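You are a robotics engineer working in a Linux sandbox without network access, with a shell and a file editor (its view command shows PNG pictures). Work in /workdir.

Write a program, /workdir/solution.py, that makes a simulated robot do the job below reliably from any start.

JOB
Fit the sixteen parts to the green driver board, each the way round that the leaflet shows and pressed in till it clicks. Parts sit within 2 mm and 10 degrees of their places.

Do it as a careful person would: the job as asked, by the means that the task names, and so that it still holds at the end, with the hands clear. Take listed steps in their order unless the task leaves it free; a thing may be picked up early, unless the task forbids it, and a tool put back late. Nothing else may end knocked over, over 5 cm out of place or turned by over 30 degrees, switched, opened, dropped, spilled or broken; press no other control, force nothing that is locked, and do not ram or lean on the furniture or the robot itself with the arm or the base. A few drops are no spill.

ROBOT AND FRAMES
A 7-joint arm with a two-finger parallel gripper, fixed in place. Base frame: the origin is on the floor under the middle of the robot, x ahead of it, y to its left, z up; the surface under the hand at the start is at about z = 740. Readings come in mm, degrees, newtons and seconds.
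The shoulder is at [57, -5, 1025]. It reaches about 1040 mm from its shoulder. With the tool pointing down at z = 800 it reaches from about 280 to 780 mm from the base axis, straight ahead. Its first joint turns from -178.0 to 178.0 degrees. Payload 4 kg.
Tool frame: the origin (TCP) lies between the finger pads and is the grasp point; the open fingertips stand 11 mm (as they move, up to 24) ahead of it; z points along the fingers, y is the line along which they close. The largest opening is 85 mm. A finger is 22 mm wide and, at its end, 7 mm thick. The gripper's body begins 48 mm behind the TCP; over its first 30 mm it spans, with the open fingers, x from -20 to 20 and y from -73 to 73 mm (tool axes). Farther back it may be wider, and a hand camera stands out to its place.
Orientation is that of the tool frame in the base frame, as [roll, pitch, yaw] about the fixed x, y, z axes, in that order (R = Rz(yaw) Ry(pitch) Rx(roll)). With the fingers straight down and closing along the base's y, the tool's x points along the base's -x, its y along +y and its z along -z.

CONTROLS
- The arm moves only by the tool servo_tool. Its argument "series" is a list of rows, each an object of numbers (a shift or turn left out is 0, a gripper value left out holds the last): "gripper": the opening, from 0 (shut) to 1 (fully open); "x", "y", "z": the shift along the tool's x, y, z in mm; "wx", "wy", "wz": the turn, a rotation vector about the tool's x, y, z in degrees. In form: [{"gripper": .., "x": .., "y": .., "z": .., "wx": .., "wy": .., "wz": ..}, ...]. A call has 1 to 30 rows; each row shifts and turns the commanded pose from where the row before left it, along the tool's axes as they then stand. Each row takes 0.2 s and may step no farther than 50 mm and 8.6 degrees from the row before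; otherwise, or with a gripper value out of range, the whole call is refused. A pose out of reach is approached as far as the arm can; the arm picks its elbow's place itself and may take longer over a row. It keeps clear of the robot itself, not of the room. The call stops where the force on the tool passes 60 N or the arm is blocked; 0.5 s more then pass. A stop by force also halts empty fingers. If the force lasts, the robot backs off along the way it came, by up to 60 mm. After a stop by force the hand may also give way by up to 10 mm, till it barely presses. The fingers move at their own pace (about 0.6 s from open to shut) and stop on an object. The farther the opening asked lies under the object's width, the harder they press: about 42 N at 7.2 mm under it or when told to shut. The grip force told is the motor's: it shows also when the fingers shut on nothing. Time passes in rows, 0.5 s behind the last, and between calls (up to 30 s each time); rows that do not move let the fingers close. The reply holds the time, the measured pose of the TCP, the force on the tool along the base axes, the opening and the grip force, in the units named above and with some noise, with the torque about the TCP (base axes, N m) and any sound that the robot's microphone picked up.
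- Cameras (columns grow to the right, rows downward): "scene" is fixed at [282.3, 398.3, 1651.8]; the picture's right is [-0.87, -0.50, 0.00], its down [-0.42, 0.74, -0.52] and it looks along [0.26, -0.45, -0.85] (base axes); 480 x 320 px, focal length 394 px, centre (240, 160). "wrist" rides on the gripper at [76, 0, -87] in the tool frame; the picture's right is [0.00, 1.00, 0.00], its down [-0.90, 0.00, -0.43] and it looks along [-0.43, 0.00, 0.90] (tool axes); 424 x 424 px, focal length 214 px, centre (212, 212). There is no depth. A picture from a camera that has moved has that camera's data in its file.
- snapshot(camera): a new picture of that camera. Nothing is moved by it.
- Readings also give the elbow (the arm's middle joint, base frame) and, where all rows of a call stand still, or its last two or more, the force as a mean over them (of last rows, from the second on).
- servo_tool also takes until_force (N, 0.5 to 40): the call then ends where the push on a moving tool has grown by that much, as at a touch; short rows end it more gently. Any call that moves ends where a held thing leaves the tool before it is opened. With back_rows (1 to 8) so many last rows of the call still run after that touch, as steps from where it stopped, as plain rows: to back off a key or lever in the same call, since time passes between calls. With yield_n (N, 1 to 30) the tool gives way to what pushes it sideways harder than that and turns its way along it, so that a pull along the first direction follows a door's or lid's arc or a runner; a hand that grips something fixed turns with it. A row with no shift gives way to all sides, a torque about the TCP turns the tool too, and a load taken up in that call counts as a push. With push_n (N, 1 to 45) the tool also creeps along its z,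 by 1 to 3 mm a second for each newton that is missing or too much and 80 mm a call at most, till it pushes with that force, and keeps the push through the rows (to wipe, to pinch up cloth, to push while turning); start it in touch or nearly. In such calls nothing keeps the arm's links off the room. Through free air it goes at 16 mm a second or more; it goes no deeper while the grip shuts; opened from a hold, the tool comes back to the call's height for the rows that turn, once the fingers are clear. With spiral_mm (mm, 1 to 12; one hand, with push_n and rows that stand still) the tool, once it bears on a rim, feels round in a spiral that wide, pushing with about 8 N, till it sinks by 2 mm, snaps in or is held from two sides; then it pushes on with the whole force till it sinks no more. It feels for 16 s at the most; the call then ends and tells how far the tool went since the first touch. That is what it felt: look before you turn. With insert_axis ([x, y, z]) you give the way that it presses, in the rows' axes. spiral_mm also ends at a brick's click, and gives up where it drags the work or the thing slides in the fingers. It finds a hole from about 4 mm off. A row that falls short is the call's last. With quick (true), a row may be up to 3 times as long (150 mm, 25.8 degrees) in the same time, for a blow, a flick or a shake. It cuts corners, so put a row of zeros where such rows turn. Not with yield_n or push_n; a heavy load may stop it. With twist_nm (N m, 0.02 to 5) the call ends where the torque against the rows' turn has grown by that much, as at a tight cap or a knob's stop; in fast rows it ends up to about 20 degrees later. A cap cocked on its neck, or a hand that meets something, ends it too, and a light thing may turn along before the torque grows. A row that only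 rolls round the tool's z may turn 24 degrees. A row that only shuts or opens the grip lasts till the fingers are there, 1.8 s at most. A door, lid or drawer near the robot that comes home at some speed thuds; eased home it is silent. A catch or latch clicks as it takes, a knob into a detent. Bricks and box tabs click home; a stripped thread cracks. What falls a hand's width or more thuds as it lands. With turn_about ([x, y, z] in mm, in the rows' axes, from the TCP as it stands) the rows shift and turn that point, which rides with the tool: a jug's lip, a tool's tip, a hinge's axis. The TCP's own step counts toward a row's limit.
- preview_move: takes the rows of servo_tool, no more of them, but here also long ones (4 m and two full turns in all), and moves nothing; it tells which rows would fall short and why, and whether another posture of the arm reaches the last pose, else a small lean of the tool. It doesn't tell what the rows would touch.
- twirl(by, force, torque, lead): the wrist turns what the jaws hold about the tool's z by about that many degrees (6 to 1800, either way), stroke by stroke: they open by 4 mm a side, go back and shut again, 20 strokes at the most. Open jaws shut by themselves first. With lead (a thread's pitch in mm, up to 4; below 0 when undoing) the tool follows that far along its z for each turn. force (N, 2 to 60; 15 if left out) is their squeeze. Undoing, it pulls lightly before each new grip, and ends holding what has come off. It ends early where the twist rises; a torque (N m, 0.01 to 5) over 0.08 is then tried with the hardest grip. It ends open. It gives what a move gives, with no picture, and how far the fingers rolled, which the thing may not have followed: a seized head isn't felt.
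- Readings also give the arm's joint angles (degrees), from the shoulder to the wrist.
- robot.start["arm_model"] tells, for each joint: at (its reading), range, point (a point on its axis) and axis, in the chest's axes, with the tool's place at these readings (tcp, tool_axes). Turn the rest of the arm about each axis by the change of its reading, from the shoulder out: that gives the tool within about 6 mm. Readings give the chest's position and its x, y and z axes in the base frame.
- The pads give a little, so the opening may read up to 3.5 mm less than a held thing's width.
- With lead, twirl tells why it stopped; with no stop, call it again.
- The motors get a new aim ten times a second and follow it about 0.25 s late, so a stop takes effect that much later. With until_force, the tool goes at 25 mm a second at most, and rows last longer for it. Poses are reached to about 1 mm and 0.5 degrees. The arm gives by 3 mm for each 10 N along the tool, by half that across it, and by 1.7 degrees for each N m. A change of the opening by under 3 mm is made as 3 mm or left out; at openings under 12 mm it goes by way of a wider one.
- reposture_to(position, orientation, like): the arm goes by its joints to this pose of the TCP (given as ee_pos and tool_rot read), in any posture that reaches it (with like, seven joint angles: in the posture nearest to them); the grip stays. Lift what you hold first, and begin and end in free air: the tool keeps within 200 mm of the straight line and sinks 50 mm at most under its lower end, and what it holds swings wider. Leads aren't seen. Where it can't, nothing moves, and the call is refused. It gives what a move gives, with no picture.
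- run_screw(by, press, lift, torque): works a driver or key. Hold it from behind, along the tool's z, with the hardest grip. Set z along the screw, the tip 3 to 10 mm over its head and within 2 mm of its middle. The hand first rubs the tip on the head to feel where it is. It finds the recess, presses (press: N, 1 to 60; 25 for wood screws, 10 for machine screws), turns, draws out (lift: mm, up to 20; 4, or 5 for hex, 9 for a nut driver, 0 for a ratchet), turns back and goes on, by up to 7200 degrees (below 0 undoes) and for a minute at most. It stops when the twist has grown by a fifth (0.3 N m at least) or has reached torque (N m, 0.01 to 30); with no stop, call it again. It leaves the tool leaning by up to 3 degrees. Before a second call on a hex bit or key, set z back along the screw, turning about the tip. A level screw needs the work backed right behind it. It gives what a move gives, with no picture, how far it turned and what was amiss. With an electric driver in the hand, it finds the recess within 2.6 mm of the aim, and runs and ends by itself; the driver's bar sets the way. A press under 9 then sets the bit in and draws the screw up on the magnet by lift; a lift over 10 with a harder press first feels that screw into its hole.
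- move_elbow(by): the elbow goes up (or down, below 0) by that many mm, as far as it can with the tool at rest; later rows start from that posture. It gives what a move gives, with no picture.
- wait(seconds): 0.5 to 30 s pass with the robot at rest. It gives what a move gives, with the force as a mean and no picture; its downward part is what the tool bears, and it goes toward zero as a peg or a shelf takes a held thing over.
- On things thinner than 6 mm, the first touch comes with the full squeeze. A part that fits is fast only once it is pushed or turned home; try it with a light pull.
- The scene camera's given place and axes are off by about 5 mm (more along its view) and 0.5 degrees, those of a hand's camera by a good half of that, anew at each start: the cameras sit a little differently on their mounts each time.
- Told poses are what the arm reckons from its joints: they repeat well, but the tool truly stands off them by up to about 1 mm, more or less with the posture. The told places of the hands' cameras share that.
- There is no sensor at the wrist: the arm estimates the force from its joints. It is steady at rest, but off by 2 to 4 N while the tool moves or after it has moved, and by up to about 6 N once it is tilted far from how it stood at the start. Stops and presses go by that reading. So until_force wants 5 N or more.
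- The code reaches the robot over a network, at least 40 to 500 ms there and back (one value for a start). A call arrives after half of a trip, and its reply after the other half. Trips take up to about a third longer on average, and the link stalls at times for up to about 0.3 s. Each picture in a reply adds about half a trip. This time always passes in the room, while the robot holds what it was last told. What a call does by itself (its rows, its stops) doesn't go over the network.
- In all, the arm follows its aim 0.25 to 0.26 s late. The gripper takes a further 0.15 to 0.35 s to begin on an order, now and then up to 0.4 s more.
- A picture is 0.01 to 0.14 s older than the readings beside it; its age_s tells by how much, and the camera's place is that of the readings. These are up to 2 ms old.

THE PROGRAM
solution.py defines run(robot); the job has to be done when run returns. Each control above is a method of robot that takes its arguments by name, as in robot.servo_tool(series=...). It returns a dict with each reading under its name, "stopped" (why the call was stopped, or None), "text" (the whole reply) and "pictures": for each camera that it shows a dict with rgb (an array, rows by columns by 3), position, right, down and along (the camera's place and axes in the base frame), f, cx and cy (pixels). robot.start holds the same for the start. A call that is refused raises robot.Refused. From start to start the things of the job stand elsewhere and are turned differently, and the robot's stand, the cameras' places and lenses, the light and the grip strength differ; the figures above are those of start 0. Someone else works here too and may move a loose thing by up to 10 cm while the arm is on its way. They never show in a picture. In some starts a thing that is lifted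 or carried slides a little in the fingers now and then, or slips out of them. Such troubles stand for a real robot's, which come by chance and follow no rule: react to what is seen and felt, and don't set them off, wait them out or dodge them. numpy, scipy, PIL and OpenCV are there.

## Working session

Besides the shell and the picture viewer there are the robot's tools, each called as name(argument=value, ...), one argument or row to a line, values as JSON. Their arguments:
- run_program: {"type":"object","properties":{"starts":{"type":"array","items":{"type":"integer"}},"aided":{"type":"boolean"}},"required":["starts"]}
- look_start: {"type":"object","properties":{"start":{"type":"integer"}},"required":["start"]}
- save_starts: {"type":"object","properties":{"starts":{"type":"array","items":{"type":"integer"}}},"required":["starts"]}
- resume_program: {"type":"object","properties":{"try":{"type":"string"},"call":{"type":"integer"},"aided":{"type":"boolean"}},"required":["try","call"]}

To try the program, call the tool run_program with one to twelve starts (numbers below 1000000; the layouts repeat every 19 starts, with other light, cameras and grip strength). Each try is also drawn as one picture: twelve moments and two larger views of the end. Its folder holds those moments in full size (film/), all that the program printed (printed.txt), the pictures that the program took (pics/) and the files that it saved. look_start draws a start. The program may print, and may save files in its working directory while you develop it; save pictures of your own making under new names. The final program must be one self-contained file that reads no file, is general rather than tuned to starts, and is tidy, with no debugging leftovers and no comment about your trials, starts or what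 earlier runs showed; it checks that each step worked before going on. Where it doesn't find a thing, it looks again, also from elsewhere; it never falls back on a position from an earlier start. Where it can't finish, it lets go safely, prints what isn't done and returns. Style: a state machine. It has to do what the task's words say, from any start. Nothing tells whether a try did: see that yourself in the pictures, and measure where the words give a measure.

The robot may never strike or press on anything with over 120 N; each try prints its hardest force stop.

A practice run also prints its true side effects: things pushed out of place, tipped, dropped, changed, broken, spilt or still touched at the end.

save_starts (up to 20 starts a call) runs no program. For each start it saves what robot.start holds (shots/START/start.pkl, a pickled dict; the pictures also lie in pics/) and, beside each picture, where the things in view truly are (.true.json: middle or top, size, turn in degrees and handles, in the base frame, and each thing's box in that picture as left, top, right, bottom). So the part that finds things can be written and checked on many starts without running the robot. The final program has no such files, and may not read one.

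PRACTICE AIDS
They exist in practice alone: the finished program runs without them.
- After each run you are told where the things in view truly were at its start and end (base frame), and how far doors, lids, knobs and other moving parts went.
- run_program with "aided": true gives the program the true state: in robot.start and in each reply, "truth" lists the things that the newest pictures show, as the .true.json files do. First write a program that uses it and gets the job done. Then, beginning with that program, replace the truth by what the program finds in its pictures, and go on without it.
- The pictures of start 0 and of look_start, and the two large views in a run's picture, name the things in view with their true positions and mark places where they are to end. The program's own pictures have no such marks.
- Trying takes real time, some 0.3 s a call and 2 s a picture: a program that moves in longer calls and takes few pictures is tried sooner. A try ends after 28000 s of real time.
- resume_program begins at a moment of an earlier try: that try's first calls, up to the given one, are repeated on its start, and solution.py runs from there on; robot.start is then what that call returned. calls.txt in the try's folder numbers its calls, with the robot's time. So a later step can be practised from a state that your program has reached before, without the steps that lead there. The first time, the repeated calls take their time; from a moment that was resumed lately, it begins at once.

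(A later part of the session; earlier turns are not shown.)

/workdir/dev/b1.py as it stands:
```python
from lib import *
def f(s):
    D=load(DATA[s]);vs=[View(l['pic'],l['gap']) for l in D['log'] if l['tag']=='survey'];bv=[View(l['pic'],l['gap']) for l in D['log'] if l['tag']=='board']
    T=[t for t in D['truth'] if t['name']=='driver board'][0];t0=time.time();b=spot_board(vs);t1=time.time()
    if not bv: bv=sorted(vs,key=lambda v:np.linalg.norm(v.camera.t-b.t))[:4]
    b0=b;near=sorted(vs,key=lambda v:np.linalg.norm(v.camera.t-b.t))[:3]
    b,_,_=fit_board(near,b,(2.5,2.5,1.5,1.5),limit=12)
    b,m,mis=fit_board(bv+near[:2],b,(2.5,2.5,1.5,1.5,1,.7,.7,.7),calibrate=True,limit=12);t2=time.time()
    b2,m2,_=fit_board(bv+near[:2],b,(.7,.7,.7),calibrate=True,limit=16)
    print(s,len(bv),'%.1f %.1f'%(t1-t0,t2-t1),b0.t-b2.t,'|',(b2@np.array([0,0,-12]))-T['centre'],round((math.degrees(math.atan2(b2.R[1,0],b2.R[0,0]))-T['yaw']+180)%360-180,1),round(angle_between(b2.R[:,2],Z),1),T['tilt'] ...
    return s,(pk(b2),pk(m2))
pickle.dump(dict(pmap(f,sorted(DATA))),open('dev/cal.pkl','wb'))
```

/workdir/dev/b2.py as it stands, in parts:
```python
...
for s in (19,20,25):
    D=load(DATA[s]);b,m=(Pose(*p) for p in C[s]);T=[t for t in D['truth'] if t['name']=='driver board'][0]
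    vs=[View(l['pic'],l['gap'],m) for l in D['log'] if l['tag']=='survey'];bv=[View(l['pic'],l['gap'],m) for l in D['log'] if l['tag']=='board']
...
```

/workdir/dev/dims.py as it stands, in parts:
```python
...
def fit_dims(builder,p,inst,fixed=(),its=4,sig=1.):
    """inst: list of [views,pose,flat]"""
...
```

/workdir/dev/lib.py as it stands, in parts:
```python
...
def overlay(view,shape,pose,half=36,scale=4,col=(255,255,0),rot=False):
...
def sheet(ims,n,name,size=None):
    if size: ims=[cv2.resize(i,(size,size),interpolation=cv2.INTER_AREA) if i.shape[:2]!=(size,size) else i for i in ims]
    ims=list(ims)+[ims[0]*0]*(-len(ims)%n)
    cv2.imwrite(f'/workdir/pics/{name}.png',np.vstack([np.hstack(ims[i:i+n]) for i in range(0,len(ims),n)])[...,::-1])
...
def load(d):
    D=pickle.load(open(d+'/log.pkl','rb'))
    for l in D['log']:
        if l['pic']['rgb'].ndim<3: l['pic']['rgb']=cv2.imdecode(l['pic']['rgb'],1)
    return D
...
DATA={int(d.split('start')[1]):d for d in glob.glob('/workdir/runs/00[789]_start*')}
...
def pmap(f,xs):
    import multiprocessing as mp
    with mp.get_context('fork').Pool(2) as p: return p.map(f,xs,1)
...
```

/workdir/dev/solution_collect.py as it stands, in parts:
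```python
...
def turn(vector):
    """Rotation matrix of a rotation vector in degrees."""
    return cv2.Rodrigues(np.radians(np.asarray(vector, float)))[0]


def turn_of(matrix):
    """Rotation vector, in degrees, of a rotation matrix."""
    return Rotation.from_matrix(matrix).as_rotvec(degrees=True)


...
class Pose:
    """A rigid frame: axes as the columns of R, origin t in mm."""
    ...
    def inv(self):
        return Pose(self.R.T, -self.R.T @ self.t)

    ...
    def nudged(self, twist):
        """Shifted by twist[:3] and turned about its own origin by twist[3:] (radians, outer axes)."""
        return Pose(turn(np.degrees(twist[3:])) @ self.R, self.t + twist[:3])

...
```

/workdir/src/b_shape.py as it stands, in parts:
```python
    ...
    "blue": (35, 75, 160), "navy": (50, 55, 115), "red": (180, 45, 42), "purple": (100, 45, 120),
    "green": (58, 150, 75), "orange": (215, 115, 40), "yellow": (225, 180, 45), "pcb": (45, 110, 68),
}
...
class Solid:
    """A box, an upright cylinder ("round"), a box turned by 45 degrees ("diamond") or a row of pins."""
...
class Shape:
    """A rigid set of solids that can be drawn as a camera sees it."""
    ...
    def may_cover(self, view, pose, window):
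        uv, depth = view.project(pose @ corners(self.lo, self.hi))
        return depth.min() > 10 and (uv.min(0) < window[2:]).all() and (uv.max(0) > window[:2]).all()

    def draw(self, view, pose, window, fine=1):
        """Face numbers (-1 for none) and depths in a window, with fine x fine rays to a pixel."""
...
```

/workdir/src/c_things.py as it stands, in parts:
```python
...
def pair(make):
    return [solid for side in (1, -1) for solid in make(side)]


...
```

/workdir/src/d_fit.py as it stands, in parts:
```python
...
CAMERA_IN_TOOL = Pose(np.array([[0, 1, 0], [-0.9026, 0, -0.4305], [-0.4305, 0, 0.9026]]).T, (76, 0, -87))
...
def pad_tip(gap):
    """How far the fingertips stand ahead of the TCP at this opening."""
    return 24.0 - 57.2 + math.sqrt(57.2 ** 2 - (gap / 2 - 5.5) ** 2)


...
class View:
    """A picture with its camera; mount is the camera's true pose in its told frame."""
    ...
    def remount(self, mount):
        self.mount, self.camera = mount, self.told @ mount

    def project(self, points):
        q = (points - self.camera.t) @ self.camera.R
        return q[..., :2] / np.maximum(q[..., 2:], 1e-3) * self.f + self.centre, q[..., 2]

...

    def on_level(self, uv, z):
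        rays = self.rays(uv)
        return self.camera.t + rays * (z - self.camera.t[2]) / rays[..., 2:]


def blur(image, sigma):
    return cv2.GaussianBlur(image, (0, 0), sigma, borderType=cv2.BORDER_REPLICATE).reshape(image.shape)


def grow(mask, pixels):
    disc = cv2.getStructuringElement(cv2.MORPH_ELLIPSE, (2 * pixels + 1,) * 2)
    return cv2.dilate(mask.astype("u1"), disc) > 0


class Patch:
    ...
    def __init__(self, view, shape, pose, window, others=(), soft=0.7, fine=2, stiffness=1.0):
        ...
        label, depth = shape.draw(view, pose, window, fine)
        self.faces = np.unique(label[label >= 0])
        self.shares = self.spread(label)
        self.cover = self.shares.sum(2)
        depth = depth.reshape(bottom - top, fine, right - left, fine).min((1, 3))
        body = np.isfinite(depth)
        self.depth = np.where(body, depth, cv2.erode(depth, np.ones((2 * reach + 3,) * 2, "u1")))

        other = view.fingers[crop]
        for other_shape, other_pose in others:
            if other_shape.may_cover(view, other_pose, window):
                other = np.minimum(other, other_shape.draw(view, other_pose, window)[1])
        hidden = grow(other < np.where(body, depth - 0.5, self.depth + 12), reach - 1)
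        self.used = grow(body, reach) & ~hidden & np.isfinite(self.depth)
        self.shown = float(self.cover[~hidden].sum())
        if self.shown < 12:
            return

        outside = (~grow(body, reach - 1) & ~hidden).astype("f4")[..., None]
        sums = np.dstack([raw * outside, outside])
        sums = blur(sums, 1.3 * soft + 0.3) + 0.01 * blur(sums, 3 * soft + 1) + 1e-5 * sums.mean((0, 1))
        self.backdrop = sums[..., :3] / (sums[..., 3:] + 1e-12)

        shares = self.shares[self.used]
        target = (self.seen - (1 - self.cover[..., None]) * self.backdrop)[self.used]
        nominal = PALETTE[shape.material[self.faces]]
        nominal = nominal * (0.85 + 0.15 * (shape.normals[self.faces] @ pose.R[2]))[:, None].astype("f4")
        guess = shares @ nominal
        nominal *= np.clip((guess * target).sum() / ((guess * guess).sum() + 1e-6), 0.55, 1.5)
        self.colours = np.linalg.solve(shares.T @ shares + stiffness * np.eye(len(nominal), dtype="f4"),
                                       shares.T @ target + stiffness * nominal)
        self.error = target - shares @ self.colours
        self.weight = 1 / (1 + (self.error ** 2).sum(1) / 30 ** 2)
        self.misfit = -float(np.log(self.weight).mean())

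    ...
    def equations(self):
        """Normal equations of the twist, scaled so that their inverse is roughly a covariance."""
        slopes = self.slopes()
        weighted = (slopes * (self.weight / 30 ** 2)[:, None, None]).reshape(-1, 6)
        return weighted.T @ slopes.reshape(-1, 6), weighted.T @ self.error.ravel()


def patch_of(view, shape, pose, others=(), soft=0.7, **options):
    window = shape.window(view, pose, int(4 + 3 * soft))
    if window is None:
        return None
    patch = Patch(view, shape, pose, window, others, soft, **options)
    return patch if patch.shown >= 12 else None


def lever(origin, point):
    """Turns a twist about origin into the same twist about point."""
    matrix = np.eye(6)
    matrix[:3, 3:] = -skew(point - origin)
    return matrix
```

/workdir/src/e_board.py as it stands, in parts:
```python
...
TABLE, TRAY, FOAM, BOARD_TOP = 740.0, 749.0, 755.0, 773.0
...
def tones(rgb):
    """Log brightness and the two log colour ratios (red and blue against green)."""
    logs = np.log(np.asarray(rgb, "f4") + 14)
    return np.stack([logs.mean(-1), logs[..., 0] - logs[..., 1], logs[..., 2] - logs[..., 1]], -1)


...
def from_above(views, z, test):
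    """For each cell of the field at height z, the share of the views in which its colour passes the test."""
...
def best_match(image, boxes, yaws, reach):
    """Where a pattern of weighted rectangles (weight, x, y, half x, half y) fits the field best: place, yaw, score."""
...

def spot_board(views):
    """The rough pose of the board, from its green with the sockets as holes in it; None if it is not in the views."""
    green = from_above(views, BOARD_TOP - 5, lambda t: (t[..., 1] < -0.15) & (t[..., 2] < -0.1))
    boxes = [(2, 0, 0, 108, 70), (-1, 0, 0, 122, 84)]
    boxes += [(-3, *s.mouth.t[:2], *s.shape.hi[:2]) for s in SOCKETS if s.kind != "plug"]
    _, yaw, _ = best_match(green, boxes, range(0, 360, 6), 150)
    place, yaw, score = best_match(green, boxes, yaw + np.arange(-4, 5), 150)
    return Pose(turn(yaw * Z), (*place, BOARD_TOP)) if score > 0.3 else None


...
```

View /workdir/pics/a.png

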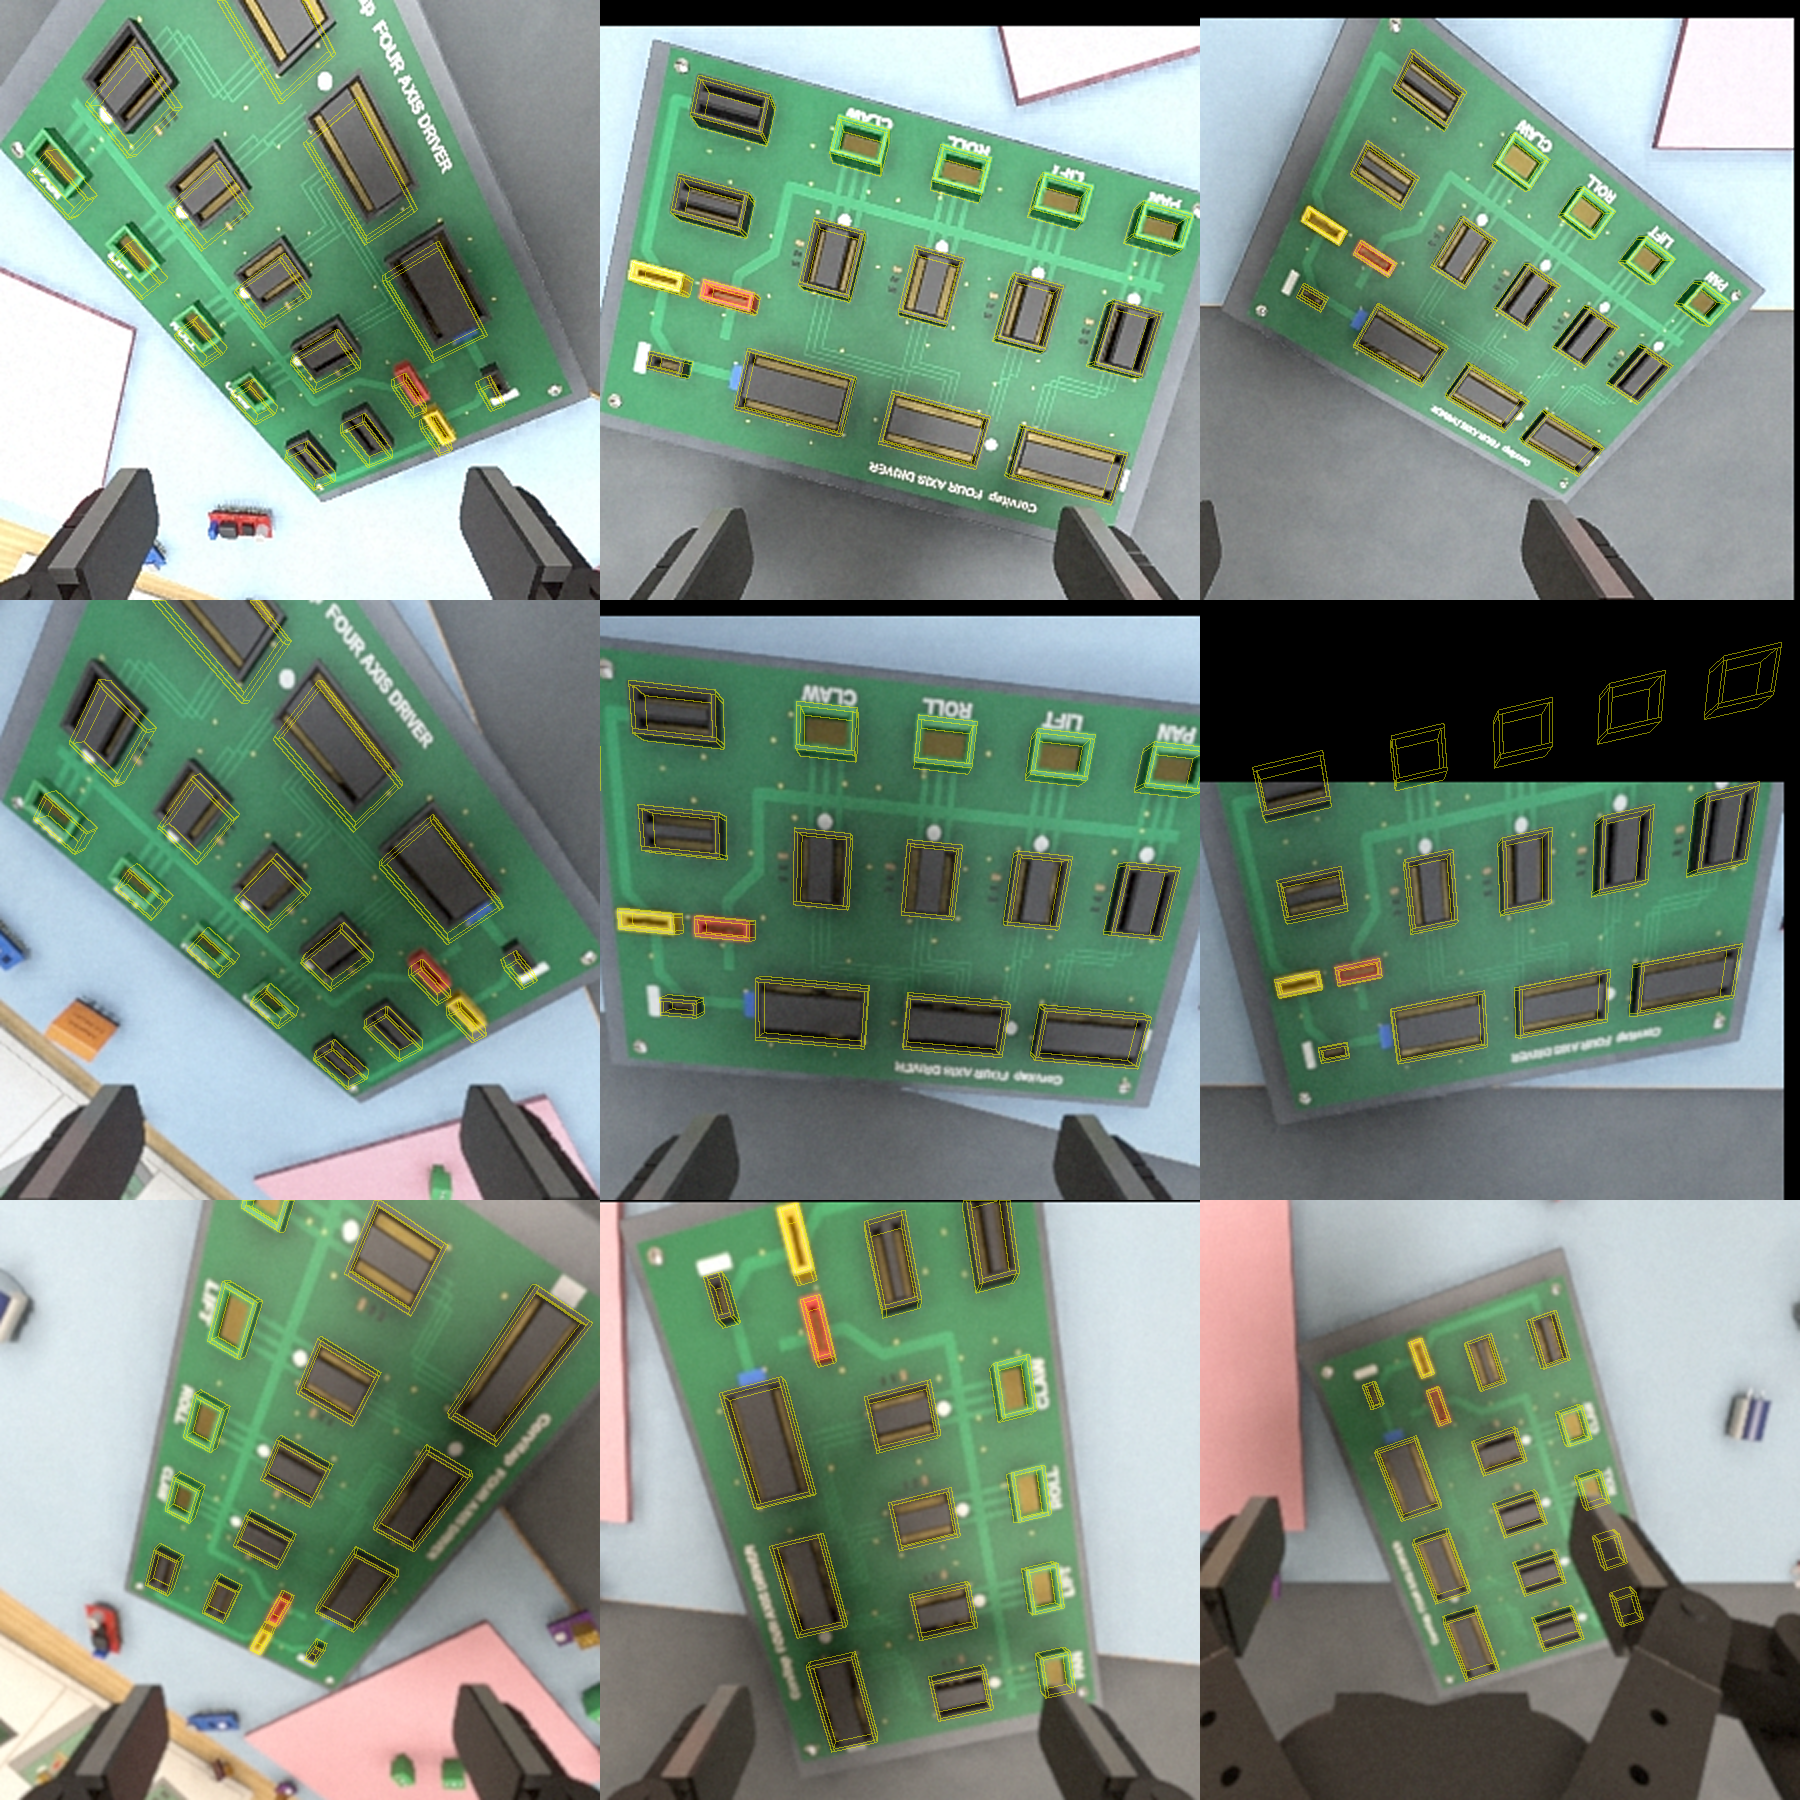

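```bash
cd /workdir && python3 - <<'EOF'
s=open('src/e_board.py').read()
a=s.index('def spot_board');
s=s[:a]+'''def is_green(tone):
    return (tone[..., 1] < -0.15) & (tone[..., 2] < -0.1)


def spot_board(views):
    """The rough pose of the board, from its green with the sockets as holes in it; None if it is not in the views."""
    green = from_above(views, BOARD_TOP - 5, is_green)
    boxes = [(2, 0, 0, 108, 70), (-1, 0, 0, 122, 84)]
    boxes += [(-3, *s.mouth.t[:2], *s.shape.hi[:2]) for s in SOCKETS if s.kind != "plug"]
    _, yaw, _ = best_match(green, boxes, range(0, 360, 6), 150)
    place, yaw, score = best_match(green, boxes, yaw + np.arange(-4, 5), 150)
    return Pose(turn(yaw * Z), (*place, BOARD_TOP)) if score > 0.3 else None


def sockets_in_view(view, board):
    """The sockets whose middles the view shows, the nearest first."""
    uv, depth = view.project(board @ np.array([s.mouth.t for s in SOCKETS]))
    inside = ((uv > 0) & (uv < view.size)).all(1)
    return [SOCKETS[i] for i in np.argsort(depth) if inside[i] and view.fingers[int(uv[i, 1]), int(uv[i, 0])] > depth[i]]


def outline_equations(view, board, socket, fitted, others, reach=14):
    """Normal equations of a socket's twist from where its outline matches a hole in the green, within reach pixels."""
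    pose = board @ socket.mouth
    bodies = [(socket.shape, pose)] + [(SHAPES[socket.kind], board @ fitted[socket])] * (socket in fitted)
    window = socket.shape.window(view, pose, 2 * reach)
    if window is None or socket.kind == "plug":
        return None
    crop = np.s_[window[1]:window[3], window[0]:window[2]]
    body = np.any([shape.draw(view, at, window)[0] >= 0 for shape, at in bodies], 0)
    clear = ~grow(np.isfinite(view.nearest(others, window)), 3)
    if (body & clear).sum() < 0.6 * body.sum() or not body.any():
        return None
    holes = np.where(is_green(tones(blur(view.rgb[crop], 0.8))), -1, 1) * clear
    pattern = 2.0 * body - grow(body, 4)
    scores = cv2.matchTemplate(np.pad(holes, reach).astype("f4"), pattern.astype("f4"), cv2.TM_CCORR)
    scores = blur(scores, 1.2)
    offset = np.array(np.unravel_index(scores.argmax(), scores.shape))[::-1] - reach
    uv, depth = view.project(pose.t)
    xy = (uv - view.centre) / view.f
    slopes = np.hstack([(view.camera.R[:, :2] - np.outer(view.camera.R[:, 2], xy)).T * view.f / depth, np.zeros((2, 3))])
    return slopes, offset


def fit_board(views, board, softs, fitted={}, others=(), calibrate=False, limit=10):
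    """Refines the board's pose and, if asked, the camera's mount. Gives the pose, the mount and the mean misfit.

    Each entry of softs is one step: a blur for a fit of the sockets' faces, or None for a match of their outlines.
    fitted maps a socket to the pose of its part on the board, and others are the shapes and poses of things in the way.
    """
    mount, misfits = views[0].mount, [1.0]
    for soft in softs:
        prior = np.diag([0.05] * 3 + [300.0] * 3 + ([0.05] * 3 + [1e4] * 3) * calibrate)
        bodies = [(SHAPES[s.kind], board @ pose) for s, pose in fitted.items()] + list(others)
        matrix, vector, misfits, rows, offsets = prior.copy(), np.zeros(len(prior)), [1.0], [], []
        for view in views:
            sockets = sorted(sockets_in_view(view, board), key=lambda s: s in fitted)
            for socket in sockets[:limit] if soft else sockets:
                pose = board @ socket.mouth
                chain = lever(board.t, pose.t)
                if calibrate:
                    chain = np.hstack([chain, -lever(view.camera.t, pose.t) @ np.kron(np.eye(2), view.told.R)])
                if soft is None:
                    if match := outline_equations(view, board, socket, fitted, others):
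                        rows.append(match[0] @ chain)
                        offsets.append(match[1])
                elif patch := patch_of(view, socket.shape, pose, bodies, soft, stiffness=2 + 4 * soft ** 2):
                    a, b = patch.equations()
                    matrix += chain.T @ a @ chain
                    vector += chain.T @ b
                    misfits.append(patch.misfit)
        step = np.linalg.solve(matrix, vector)
        for scale in (8, 4, 2, 1.5, 1.5) if rows else ():
            weights = 1 / (1 + ((offsets - np.array(rows) @ step) ** 2).sum(1) / scale ** 2)
            step = np.linalg.solve(prior + np.einsum("n,nij,nik->jk", weights, rows, rows), np.einsum("n,nij,ni->j", weights, rows, offsets))
        board = board.nudged(step[:6])
        if calibrate:
            mount = mount.nudged(step[6:])
            for view in views:
                view.remount(mount)
    return board, mount, float(np.median(misfits))


'''
open('src/e_board.py','w').write(s)
s=open('src/d_fit.py').read()
s=s.replace('''        other = view.fingers[crop]
        for other_shape, other_pose in others:
            if other_shape.may_cover(view, other_pose, window):
                other = np.minimum(other, other_shape.draw(view, other_pose, window)[1])
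''','''        other = view.nearest(others, window)
''')
s=s.replace('''    def on_level(self''','''    def nearest(self, bodies, window):
        """The depth, in a window, of the nearest of the fingers and these shapes at their poses."""
        depth = self.fingers[window[1]:window[3], window[0]:window[2]]
        for shape, pose in bodies:
            if shape.may_cover(self, pose, window):
                depth = np.minimum(depth, shape.draw(self, pose, window)[1])
        return depth

    def on_level(self''')
s=s.replace('''        self.colours = np.linalg.solve(shares.T @ shares + stiffness * np.eye(len(nominal), dtype="f4"),
                                       shares.T @ target + stiffness * nominal)
''','''        self.solver = np.linalg.inv(shares.T @ shares + stiffness * np.eye(len(nominal), dtype="f4"))
        self.colours = self.solver @ (shares.T @ target + stiffness * nominal)
''')
s=s.replace('''        slopes = self.slopes()
        weighted = (slopes * (self.weight / 30 ** 2)[:, None, None]).reshape(-1, 6)
        return weighted.T @ slopes.reshape(-1, 6), weighted.T @ self.error.ravel()
''','''        slopes, shares = self.slopes().reshape(-1, 18), self.shares[self.used]
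        slopes = slopes - shares @ (self.solver @ (shares.T @ slopes))
        weighted = (slopes * (self.weight / 30 ** 2)[:, None]).reshape(-1, 6)
        return weighted.T @ slopes.reshape(-1, 6), weighted.T @ self.error.ravel()
''')
open('src/d_fit.py','w').write(s)
s=open('dev/b1.py').read()
s=s.replace("(2.5,2.5,1.5,1.5),limit=12","(None,)").replace("(2.5,2.5,1.5,1.5,1,.7,.7,.7)","(None,None,1.2,.7,.7)")
open('dev/b1.py','w').write(s)
EOF
python3 dev/b1.py
```

```text
multiprocessing.pool.RemoteTraceback: 
"""
Traceback (most recent call last):
  File "/workdir/dev/b1.py", line 7, in f
    b,_,_=fit_board(near,b,(None,))
          ~~~~~~~~~^^^^^^^^^^^^^^^^
  File "/workdir/src/e_board.py", line 109, in fit_board
    if match := outline_equations(view, board, socket, fitted, others):
                ~~~~~~~~~~~~~~~~~^^^^^^^^^^^^^^^^^^^^^^^^^^^^^^^^^^^^^
  File "/workdir/src/e_board.py", line 70, in outline_equations
    bodies = [(socket.shape, pose)] + [(SHAPES[socket.kind], board @ fitted[socket])] * (socket in fitted)
                                                                     ~~~~~~^^^^^^^^
KeyError: <lib.Socket object at 0x7f30e372a810>
"""

The above exception was the direct cause of the following exception:

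Traceback (most recent call last):
  File "/workdir/dev/b1.py", line 12, in <module>
    pickle.dump(dict(pmap(f,sorted(DATA))),open('dev/cal.pkl','wb'))
                     ~~~~^^^^^^^^^^^^^^^^
  File "/workdir/dev/lib.py", line 38, in pmap
    with mp.get_context('fork').Pool(2) as p: return p.map(f,xs,1)
                                                     ~~~~~^^^^^^^^
KeyError: <lib.Socket object at 0x7f30e372b950>
```

```bash
cd /workdir && sed -i 's/\[(SHAPES\[socket.kind\], board @ fitted\[socket\])\] \* (socket in fitted)/([(SHAPES[socket.kind], board @ fitted[socket])] if socket in fitted else [])/' src/e_board.py && python3 dev/b1.py
```

```text
19 5 0.5 0.9 [ 5.55 -0.35 -0.39] | [0.43 0.37 0.39] 0.2 0.2 0 | [-0.76  5.78  2.05] [-0.04  0.14  0.33] 0.221 [-0.01  0.    0.06]
20 5 0.5 0.9 [1.36 3.85 0.87] | [ 0.63 -1.86 -0.87] 0.5 0.1 0 | [ 1.13 -0.83  7.73] [-0.26  0.4  -0.11] 0.084 [-0.01 -0.01  0.01]
21 4 0.5 0.7 [-0.65  0.34  2.98] | [ 1.53 -1.26 -1.95] -0.5 4.2 4 | [-0.57 -0.78  0.06] [0.16 0.27 0.07] 0.125 [-0.11  0.    0.47]
22 5 0.5 0.8 [ 4.3  -0.98  1.18] | [ 1.7  -0.05 -1.18] -0.1 0.2 0 | [-2.14  2.59 -2.15] [-0.3   0.33  0.18] 0.121 [-0.14 -0.02  0.72]
24 3 0.4 0.5 [ 0.91 -1.22  6.64] | [ 1.67  0.15 -3.63] 0.4 2.8 3 | [ 1.27 -0.09  3.46] [-0.19 -0.2   0.48] 0.127 [-0.08 -0.02  0.28]
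23 4 0.5 0.6 [-0.81 -0.23  5.08] | [-2.   -0.74 -3.08] 0.2 1.0 1 | [-0.47 -3.04  5.05] [-0.07 -0.1  -0.08] 0.137 [ 0.02  0.01 -0.13]
25 4 0.5 0.7 [ 0.07 -0.34  0.25] | [-1.9  -0.64  0.75] -0.2 0.8 1 | [-2.1   2.91 -7.72] [0.12 0.22 0.05] 0.096 [ 0.06  0.02 -0.27]
26 5 0.5 0.9 [-1.36 -3.27 -1.5 ] | [-0.61 -0.74  1.5 ] -0.3 0.1 0 | [-0.53 -0.19 -2.74] [-0.21 -0.21 -0.18] 0.165 [ 0.    0.   -0.04]
27 5 0.5 0.9 [-1.36 -0.49  0.22] | [0.49 0.46 0.78] -0.3 0.6 1 | [-0.4  -0.79 -1.86] [-0.14  0.31  0.04] 0.108 [ 0.01 -0.02 -0.02]
28 5 0.5 0.9 [-2.65 -1.74 -0.06] | [-1.34 -0.23  0.06] -0.2 0.2 0 | [-1.77 -1.56 -3.36] [0.26 0.18 0.  ] 0.134 [-0.02  0.    0.08]
29 5 0.5 0.9 [0.65 3.44 0.78] | [0.49 0.53 0.22] 0.2 0.7 1 | [ 0.8  -0.16 -0.91] [ 0.02  0.35 -0.07] 0.136 [ 0.03 -0.   -0.11]
30 5 0.6 0.9 [-1.58 -2.35 -0.05] | [-0.41  0.34  0.05] 0.1 0.0 0 | [-2.69  1.81 -4.99] [ 0.12  0.12 -0.26] 0.214 [-0.01 -0.01  0.1 ]
31 5 0.6 0.9 [-1.8 -0.2  0.4] | [-1.25 -1.78 -0.4 ] 0.3 0.2 0 | [-0.94 -2.35  1.88] [-0.03  0.21  0.02] 0.117 [ 0.02 -0.   -0.07]
32 5 0.6 0.9 [-2.33  2.45 -1.05] | [-0.48 -0.45  2.06] 0.3 0.9 1 | [ 0.92 -3.79  1.56] [ 0.05  0.04 -0.04] 0.099 [ 0.05  0.03 -0.2 ]
33 4 0.6 0.8 [ 0.46 -2.04  3.27] | [ 0.72 -1.   -1.27] 0.5 0.9 1 | [-2.27  0.58  2.4 ] [ 0.08 -0.22 -0.07] 0.114 [ 0.02 -0.   -0.19]
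34 4 0.6 0.7 [-1.38 -1.85  1.76] | [ 0.57 -0.18  0.24] 0.1 0.9 1 | [-0.14 -0.2   0.67] [ 0.05 -0.22 -0.14] 0.191 [ 0.   -0.   -0.02]
35 5 0.6 1.0 [-0.96  4.9   2.61] | [ 0.27 -0.93 -0.61] 0.2 1.5 2 | [ 4.14 -3.61 -2.2 ] [-0.48  0.1   0.09] 0.158 [-0.   -0.    0.03]
36 5 0.6 1.0 [ 3.06 -2.94  1.47] | [-0.83 -1.03  0.53] -0.2 1.1 1 | [0.45 2.64 1.93] [-0.08 -0.25 -0.03] 0.17 [0.   0.   0.01]
37 4 0.6 0.8 [-1.78 -1.13  2.31] | [ 1.02  0.12 -0.31] -0.5 1.1 1 | [-0.7  -1.93 -1.89] [-0.07 -0.11  0.16] 0.174 [ 0.03  0.01 -0.09]
```

```bash
cd /workdir && cat > dev/b3.py <<'EOF'
from lib import *
C=pickle.load(open('dev/cal.pkl','rb'));ims=[]
for s in (28,22):
    D=load(DATA[s]);b,m=(Pose(*p) for p in C[s])
    for l in D['log'][4:8:2]:
        v=View(l['pic'],l['gap'],m);im=(255*(v.rgb/255.)**.6).astype('u1')
        ims.append(np.hstack([cv2.resize(im[235:345,x:x+110],None,fx=4,fy=4,interpolation=cv2.INTER_CUBIC) for x in (55,259)]))
    print([l['gap'] for l in D['log'][:8]])
cv2.imwrite('pics/a.png',np.vstack([np.hstack(ims[:2]),np.hstack(ims[2:])])[...,::-1])
EOF
python3 dev/b3.py
```

```text
[85.2, 85.2, 85.2, 85.2, 85.2, 85.2, 85.2, 85.2]
[85.3, 85.3, 85.3, 85.3, 85.3, 85.3, 85.3, 85.3]
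```

View /workdir/pics/a.png

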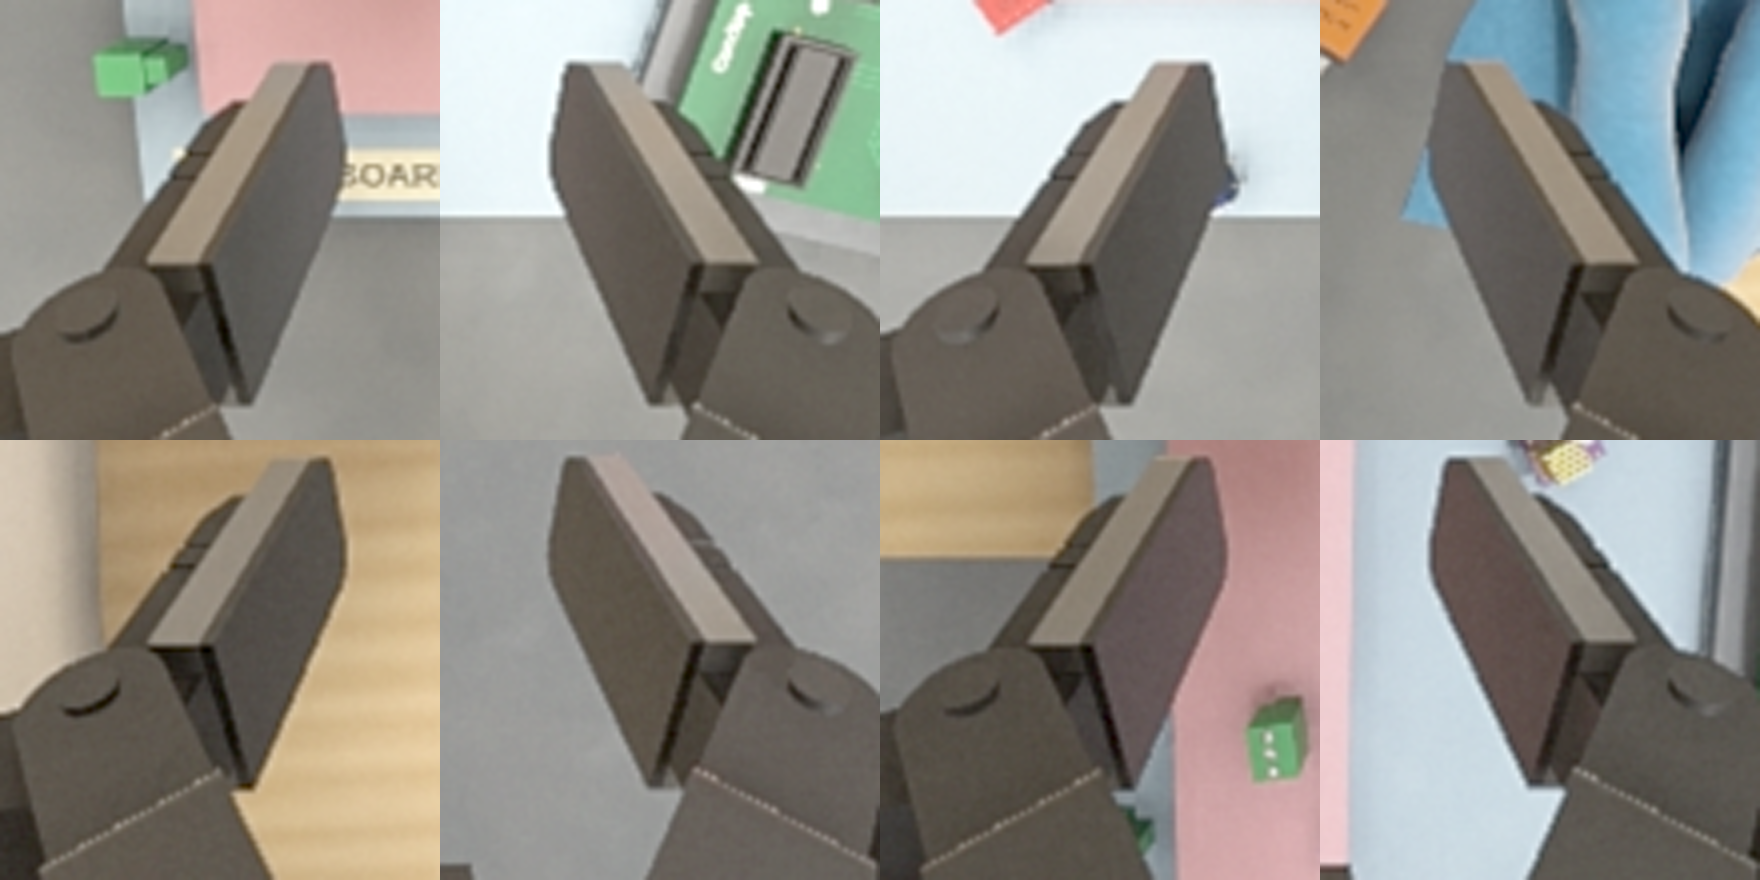

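```bash
cd /workdir && sed -i 's/"pcb": (45, 110, 68),/"grey": (85, 80, 78),/' src/b_shape.py && cat > dev/b4.py <<'EOF'
from dims import *
C=pickle.load(open('dev/cal.pkl','rb'))
def pads(p,gap,s):
    g=gap/2+p['in'];tip=pad_tip(gap)+p['tip']
    return Shape([Solid('black',p['w'],(s*g,s*(g+p['r'])),(tip-p['l'],tip)),Solid('grey',p['w'],(s*(g+p['r']),s*(g+p['t'])),(tip-p['l'],tip))])
def links(gap):
    tip,g=pad_tip(gap),gap/2
    return Shape(pair(lambda s:[Solid('black',8,(s*(g+7.6),s*(g+15)),(tip-45,tip-5)),Solid('black',20,(s*(g+4),s*(g+30)),(tip-55,tip-35))]))
p={'in':0,'tip':0,'w':11,'r':1.3,'t':7.4,'l':37.5}
def f(s):
    D=load(DATA[s]);b,m=(Pose(*p) for p in C[s]);m0=m;T=[t for t in D['truth'] if t['name']=='driver board'][0]
    L=[l for l in D['log'] if l['tag'] in('board','survey')][-8:];vs=[View(l['pic'],None,m) for l in L];gap=np.mean([l['gap'] for l in L])
    for soft in (2.5,2.5,1.5,1.5,1,.7,.7,.7):
        H=np.diag([.05]*3+[1e9]*3);g=np.zeros(6);mis=[]
        for v in vs:
            for sd in (1,-1):
                q=patch_of(v,pads(p,gap,sd),v.tool,[(links(gap),v.tool)],soft,stiffness=2+4*soft**2)
                ch=-lever(v.camera.t,v.tool.t)@np.kron(np.eye(2),v.told.R);a,bb=q.equations();H+=ch.T@a@ch;g+=ch.T@bb;mis.append(q.misfit)
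        m=m.nudged(np.linalg.solve(H,g))
        for v in vs:v.remount(m)
    bv=[View(l['pic'],gap,m) for l in L];b2,_,mb=fit_board(bv,b,(None,1.2,.7,.7));e=(b2@np.array([0,0,-12]))-T['centre']
    print(s,round(gap,2),'d(tool)',CAMERA_IN_TOOL.R@(m.t-m0.t),'old',(b@np.array([0,0,-12]))-T['centre'],'new',e,b2.R.T@e,round(np.mean(mis),3),round(mb,3),flush=True)
    return CAMERA_IN_TOOL.R@(m.t-m0.t),e,b2.R.T@e,overlay(vs[0],pads(p,gap,1),vs[0].tool,half=55,scale=3)
R=pmap(f,sorted(DATA))
for i in range(3):print(np.mean([r[i] for r in R],0),np.std([r[i] for r in R],0))
sheet([r[3] for r in R[:10]],5,'a')
EOF
python3 dev/b4.py
```

```text
19 85.0 d(tool) [1.93 0.3  1.17] old [0.43 0.37 0.39] new [ 1.22  0.48 -1.3 ] [ 1.01 -0.81 -1.31] 0.234 0.478
20 85.2 d(tool) [-0.41 -0.11 -0.53] old [ 0.63 -1.86 -0.87] new [ 0.48 -1.81 -0.52] [-1.87 -0.14 -0.53] 0.195 0.11
21 85.1 d(tool) [-0.41  0.33 -1.79] old [ 1.53 -1.26 -1.95] new [ 1.21 -1.44 -0.31] [-1.82 -0.42 -0.37] 0.218 0.152
22 85.3 d(tool) [-0.13  0.38 -1.03] old [ 1.7  -0.05 -1.18] new [ 1.54 -0.16 -0.34] [-1.54  0.1  -0.34] 0.219 0.137
23 85.3 d(tool) [ 0.11 -0.08 -3.02] old [-2.   -0.74 -3.08] new [-2.4  -0.8  -0.01] [-2.49 -0.4   0.04] 0.214 0.145
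24 85.3 d(tool) [-0.06  0.06 -3.73] old [ 1.67  0.15 -3.63] new [ 0.72  0.17 -0.  ] [-0.73  0.1  -0.03] 0.292 0.12
25 85.2 d(tool) [-0.32  0.15  2.11] old [-1.9  -0.64  0.75] new [-1.34 -0.49 -1.57] [-1.44  0.   -1.56] 0.26 0.111
26 85.2 d(tool) [-0.07 -0.31  1.04] old [-0.61 -0.74  1.5 ] new [-0.42 -0.66  0.31] [-0.65 -0.43  0.31] 0.226 0.181
27 85.2 d(tool) [-0.2   0.53  0.55] old [0.49 0.46 0.78] new [0.51 0.44 0.33] [-0.51 -0.44  0.33] 0.22 0.122
28 85.2 d(tool) [0.15 0.24 0.41] old [-1.34 -0.23  0.06] new [-1.19 -0.22 -0.24] [-1.1  -0.51 -0.24] 0.233 0.164
29 85.2 d(tool) [-0.16 -0.08  0.05] old [0.49 0.53 0.22] new [0.49 0.61 0.04] [-0.62 -0.47  0.04] 0.219 0.15
30 85.3 d(tool) [ 0.3  -0.28  0.07] old [-0.41  0.34  0.05] new [-0.28  0.26  0.05] [-0.27 -0.28  0.05] 0.234 0.244
31 85.1 d(tool) [ 0.07  0.18 -0.15] old [-1.25 -1.78 -0.4 ] new [-1.3  -1.84 -0.22] [-2.2   0.53 -0.22] 0.216 0.12
32 85.1 d(tool) [-0.2  -0.15  1.4 ] old [-0.48 -0.45  2.06] new [-0.18 -0.41  0.72] [-0.05 -0.44  0.72] 0.227 0.121
33 85.3 d(tool) [-0.01 -0.46 -1.65] old [ 0.72 -1.   -1.27] new [ 0.3  -1.    0.57] [-0.1   1.04  0.56] 0.213 0.151
34 85.2 d(tool) [ 0.08 -0.23 -0.34] old [ 0.57 -0.18  0.24] new [ 0.4  -0.09  0.65] [-0.4   0.1   0.64] 0.244 0.182
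35 85.3 d(tool) [ 0.01  0.06 -1.07] old [ 0.27 -0.93 -0.61] new [ 0.11 -0.92  0.32] [-0.56  0.74  0.31] 0.236 0.151
36 85.3 d(tool) [ 0.21 -0.34 -0.06] old [-0.83 -1.03  0.53] new [-0.8  -0.93  0.89] [-0.78 -0.92  0.91] 0.252 0.208
37 85.2 d(tool) [-0.09  0.12 -0.26] old [ 1.02  0.12 -0.31] new [ 1.01  0.1  -0.27] [-1.01 -0.04 -0.29] 0.239 0.207
[ 0.04  0.02 -0.36] [0.48 0.27 1.42]
[ 0.   -0.46 -0.05] [1.01 0.72 0.61]
[-0.9  -0.14 -0.05] [0.82 0.49 0.62]
```

View /workdir/pics/a.png

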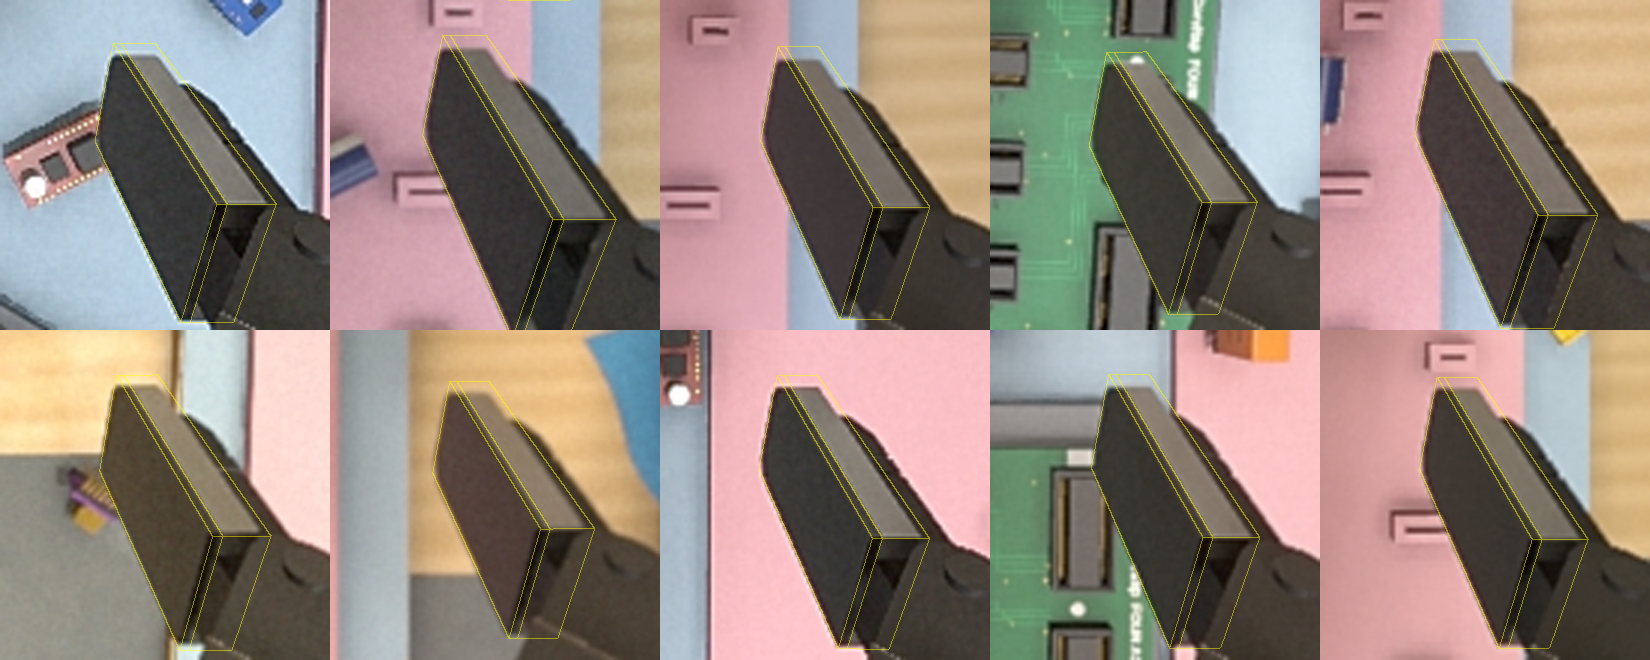

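```bash
cd /workdir && cat > dev/b5.py <<'EOF'
from dims import *
import dims
C=pickle.load(open('dev/cal.pkl','rb'))
gap=85.2
def pads(p):
    g=gap/2+p['in'];tip=pad_tip(gap)-3
    return Shape(pair(lambda s:[Solid('black',p['w'],(s*g,s*(g+p['r'])),(tip-p['l'],tip)),Solid('grey',p['w'],(s*(g+p['r']),s*(g+p['t'])),(tip-p['l'],tip))]))
def links(gap):
    tip,g=pad_tip(gap),gap/2
    return Shape(pair(lambda s:[Solid('black',8,(s*(g+7.6),s*(g+15)),(tip-45,tip-7)),Solid('black',20,(s*(g+4),s*(g+30)),(tip-55,tip-37))]))
p={'in':0,'w':11,'r':1.3,'t':7.4,'l':34.5};inst=[];tools=[]
for s in sorted(DATA):
    if s in (19,22,24):continue
    D=load(DATA[s]);b,m=(Pose(*p) for p in C[s]);l=D['log'][1+s%2];v=View(l['pic'],None,m);v.fingers=links(gap).draw(v,v.tool,(0,0,424,424))[1]
    q=v.tool
    for soft in (2.5,2.5,1.5,1.5,1,.7):
        a,g=patch_of(v,pads(p),q,soft=soft,stiffness=2+4*soft**2).equations();q=q.nudged(np.linalg.solve(a+np.diag([.05]*3+[1e8]*3),g))
    inst.append([[v],q,None]);tools.append(v.tool)
p,c=fit_dims(pads,p,inst,its=4,fixed=('in',));print(p,c)
E=np.array([np.r_[(t.inv()@i[1]).t,turn_of(t.R.T@i[1].R)] for t,i in zip(tools,inst)]);print(E.mean(0),E.std(0))
sheet([overlay(i[0][0],pads(p),i[1],half=150,scale=3)[200:700] for i in inst[:4]],2,'a')
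EOF
python3 dev/b5.py
```

```text
{'in': 0, 'w': 10.25, 'r': 2.24, 't': 7.81, 'l': 35.94} 0.10076796
[-0.89  0.    2.57  0.08 -0.79 -0.02] [0.16 0.26 1.05 0.16 0.31 0.09]
```

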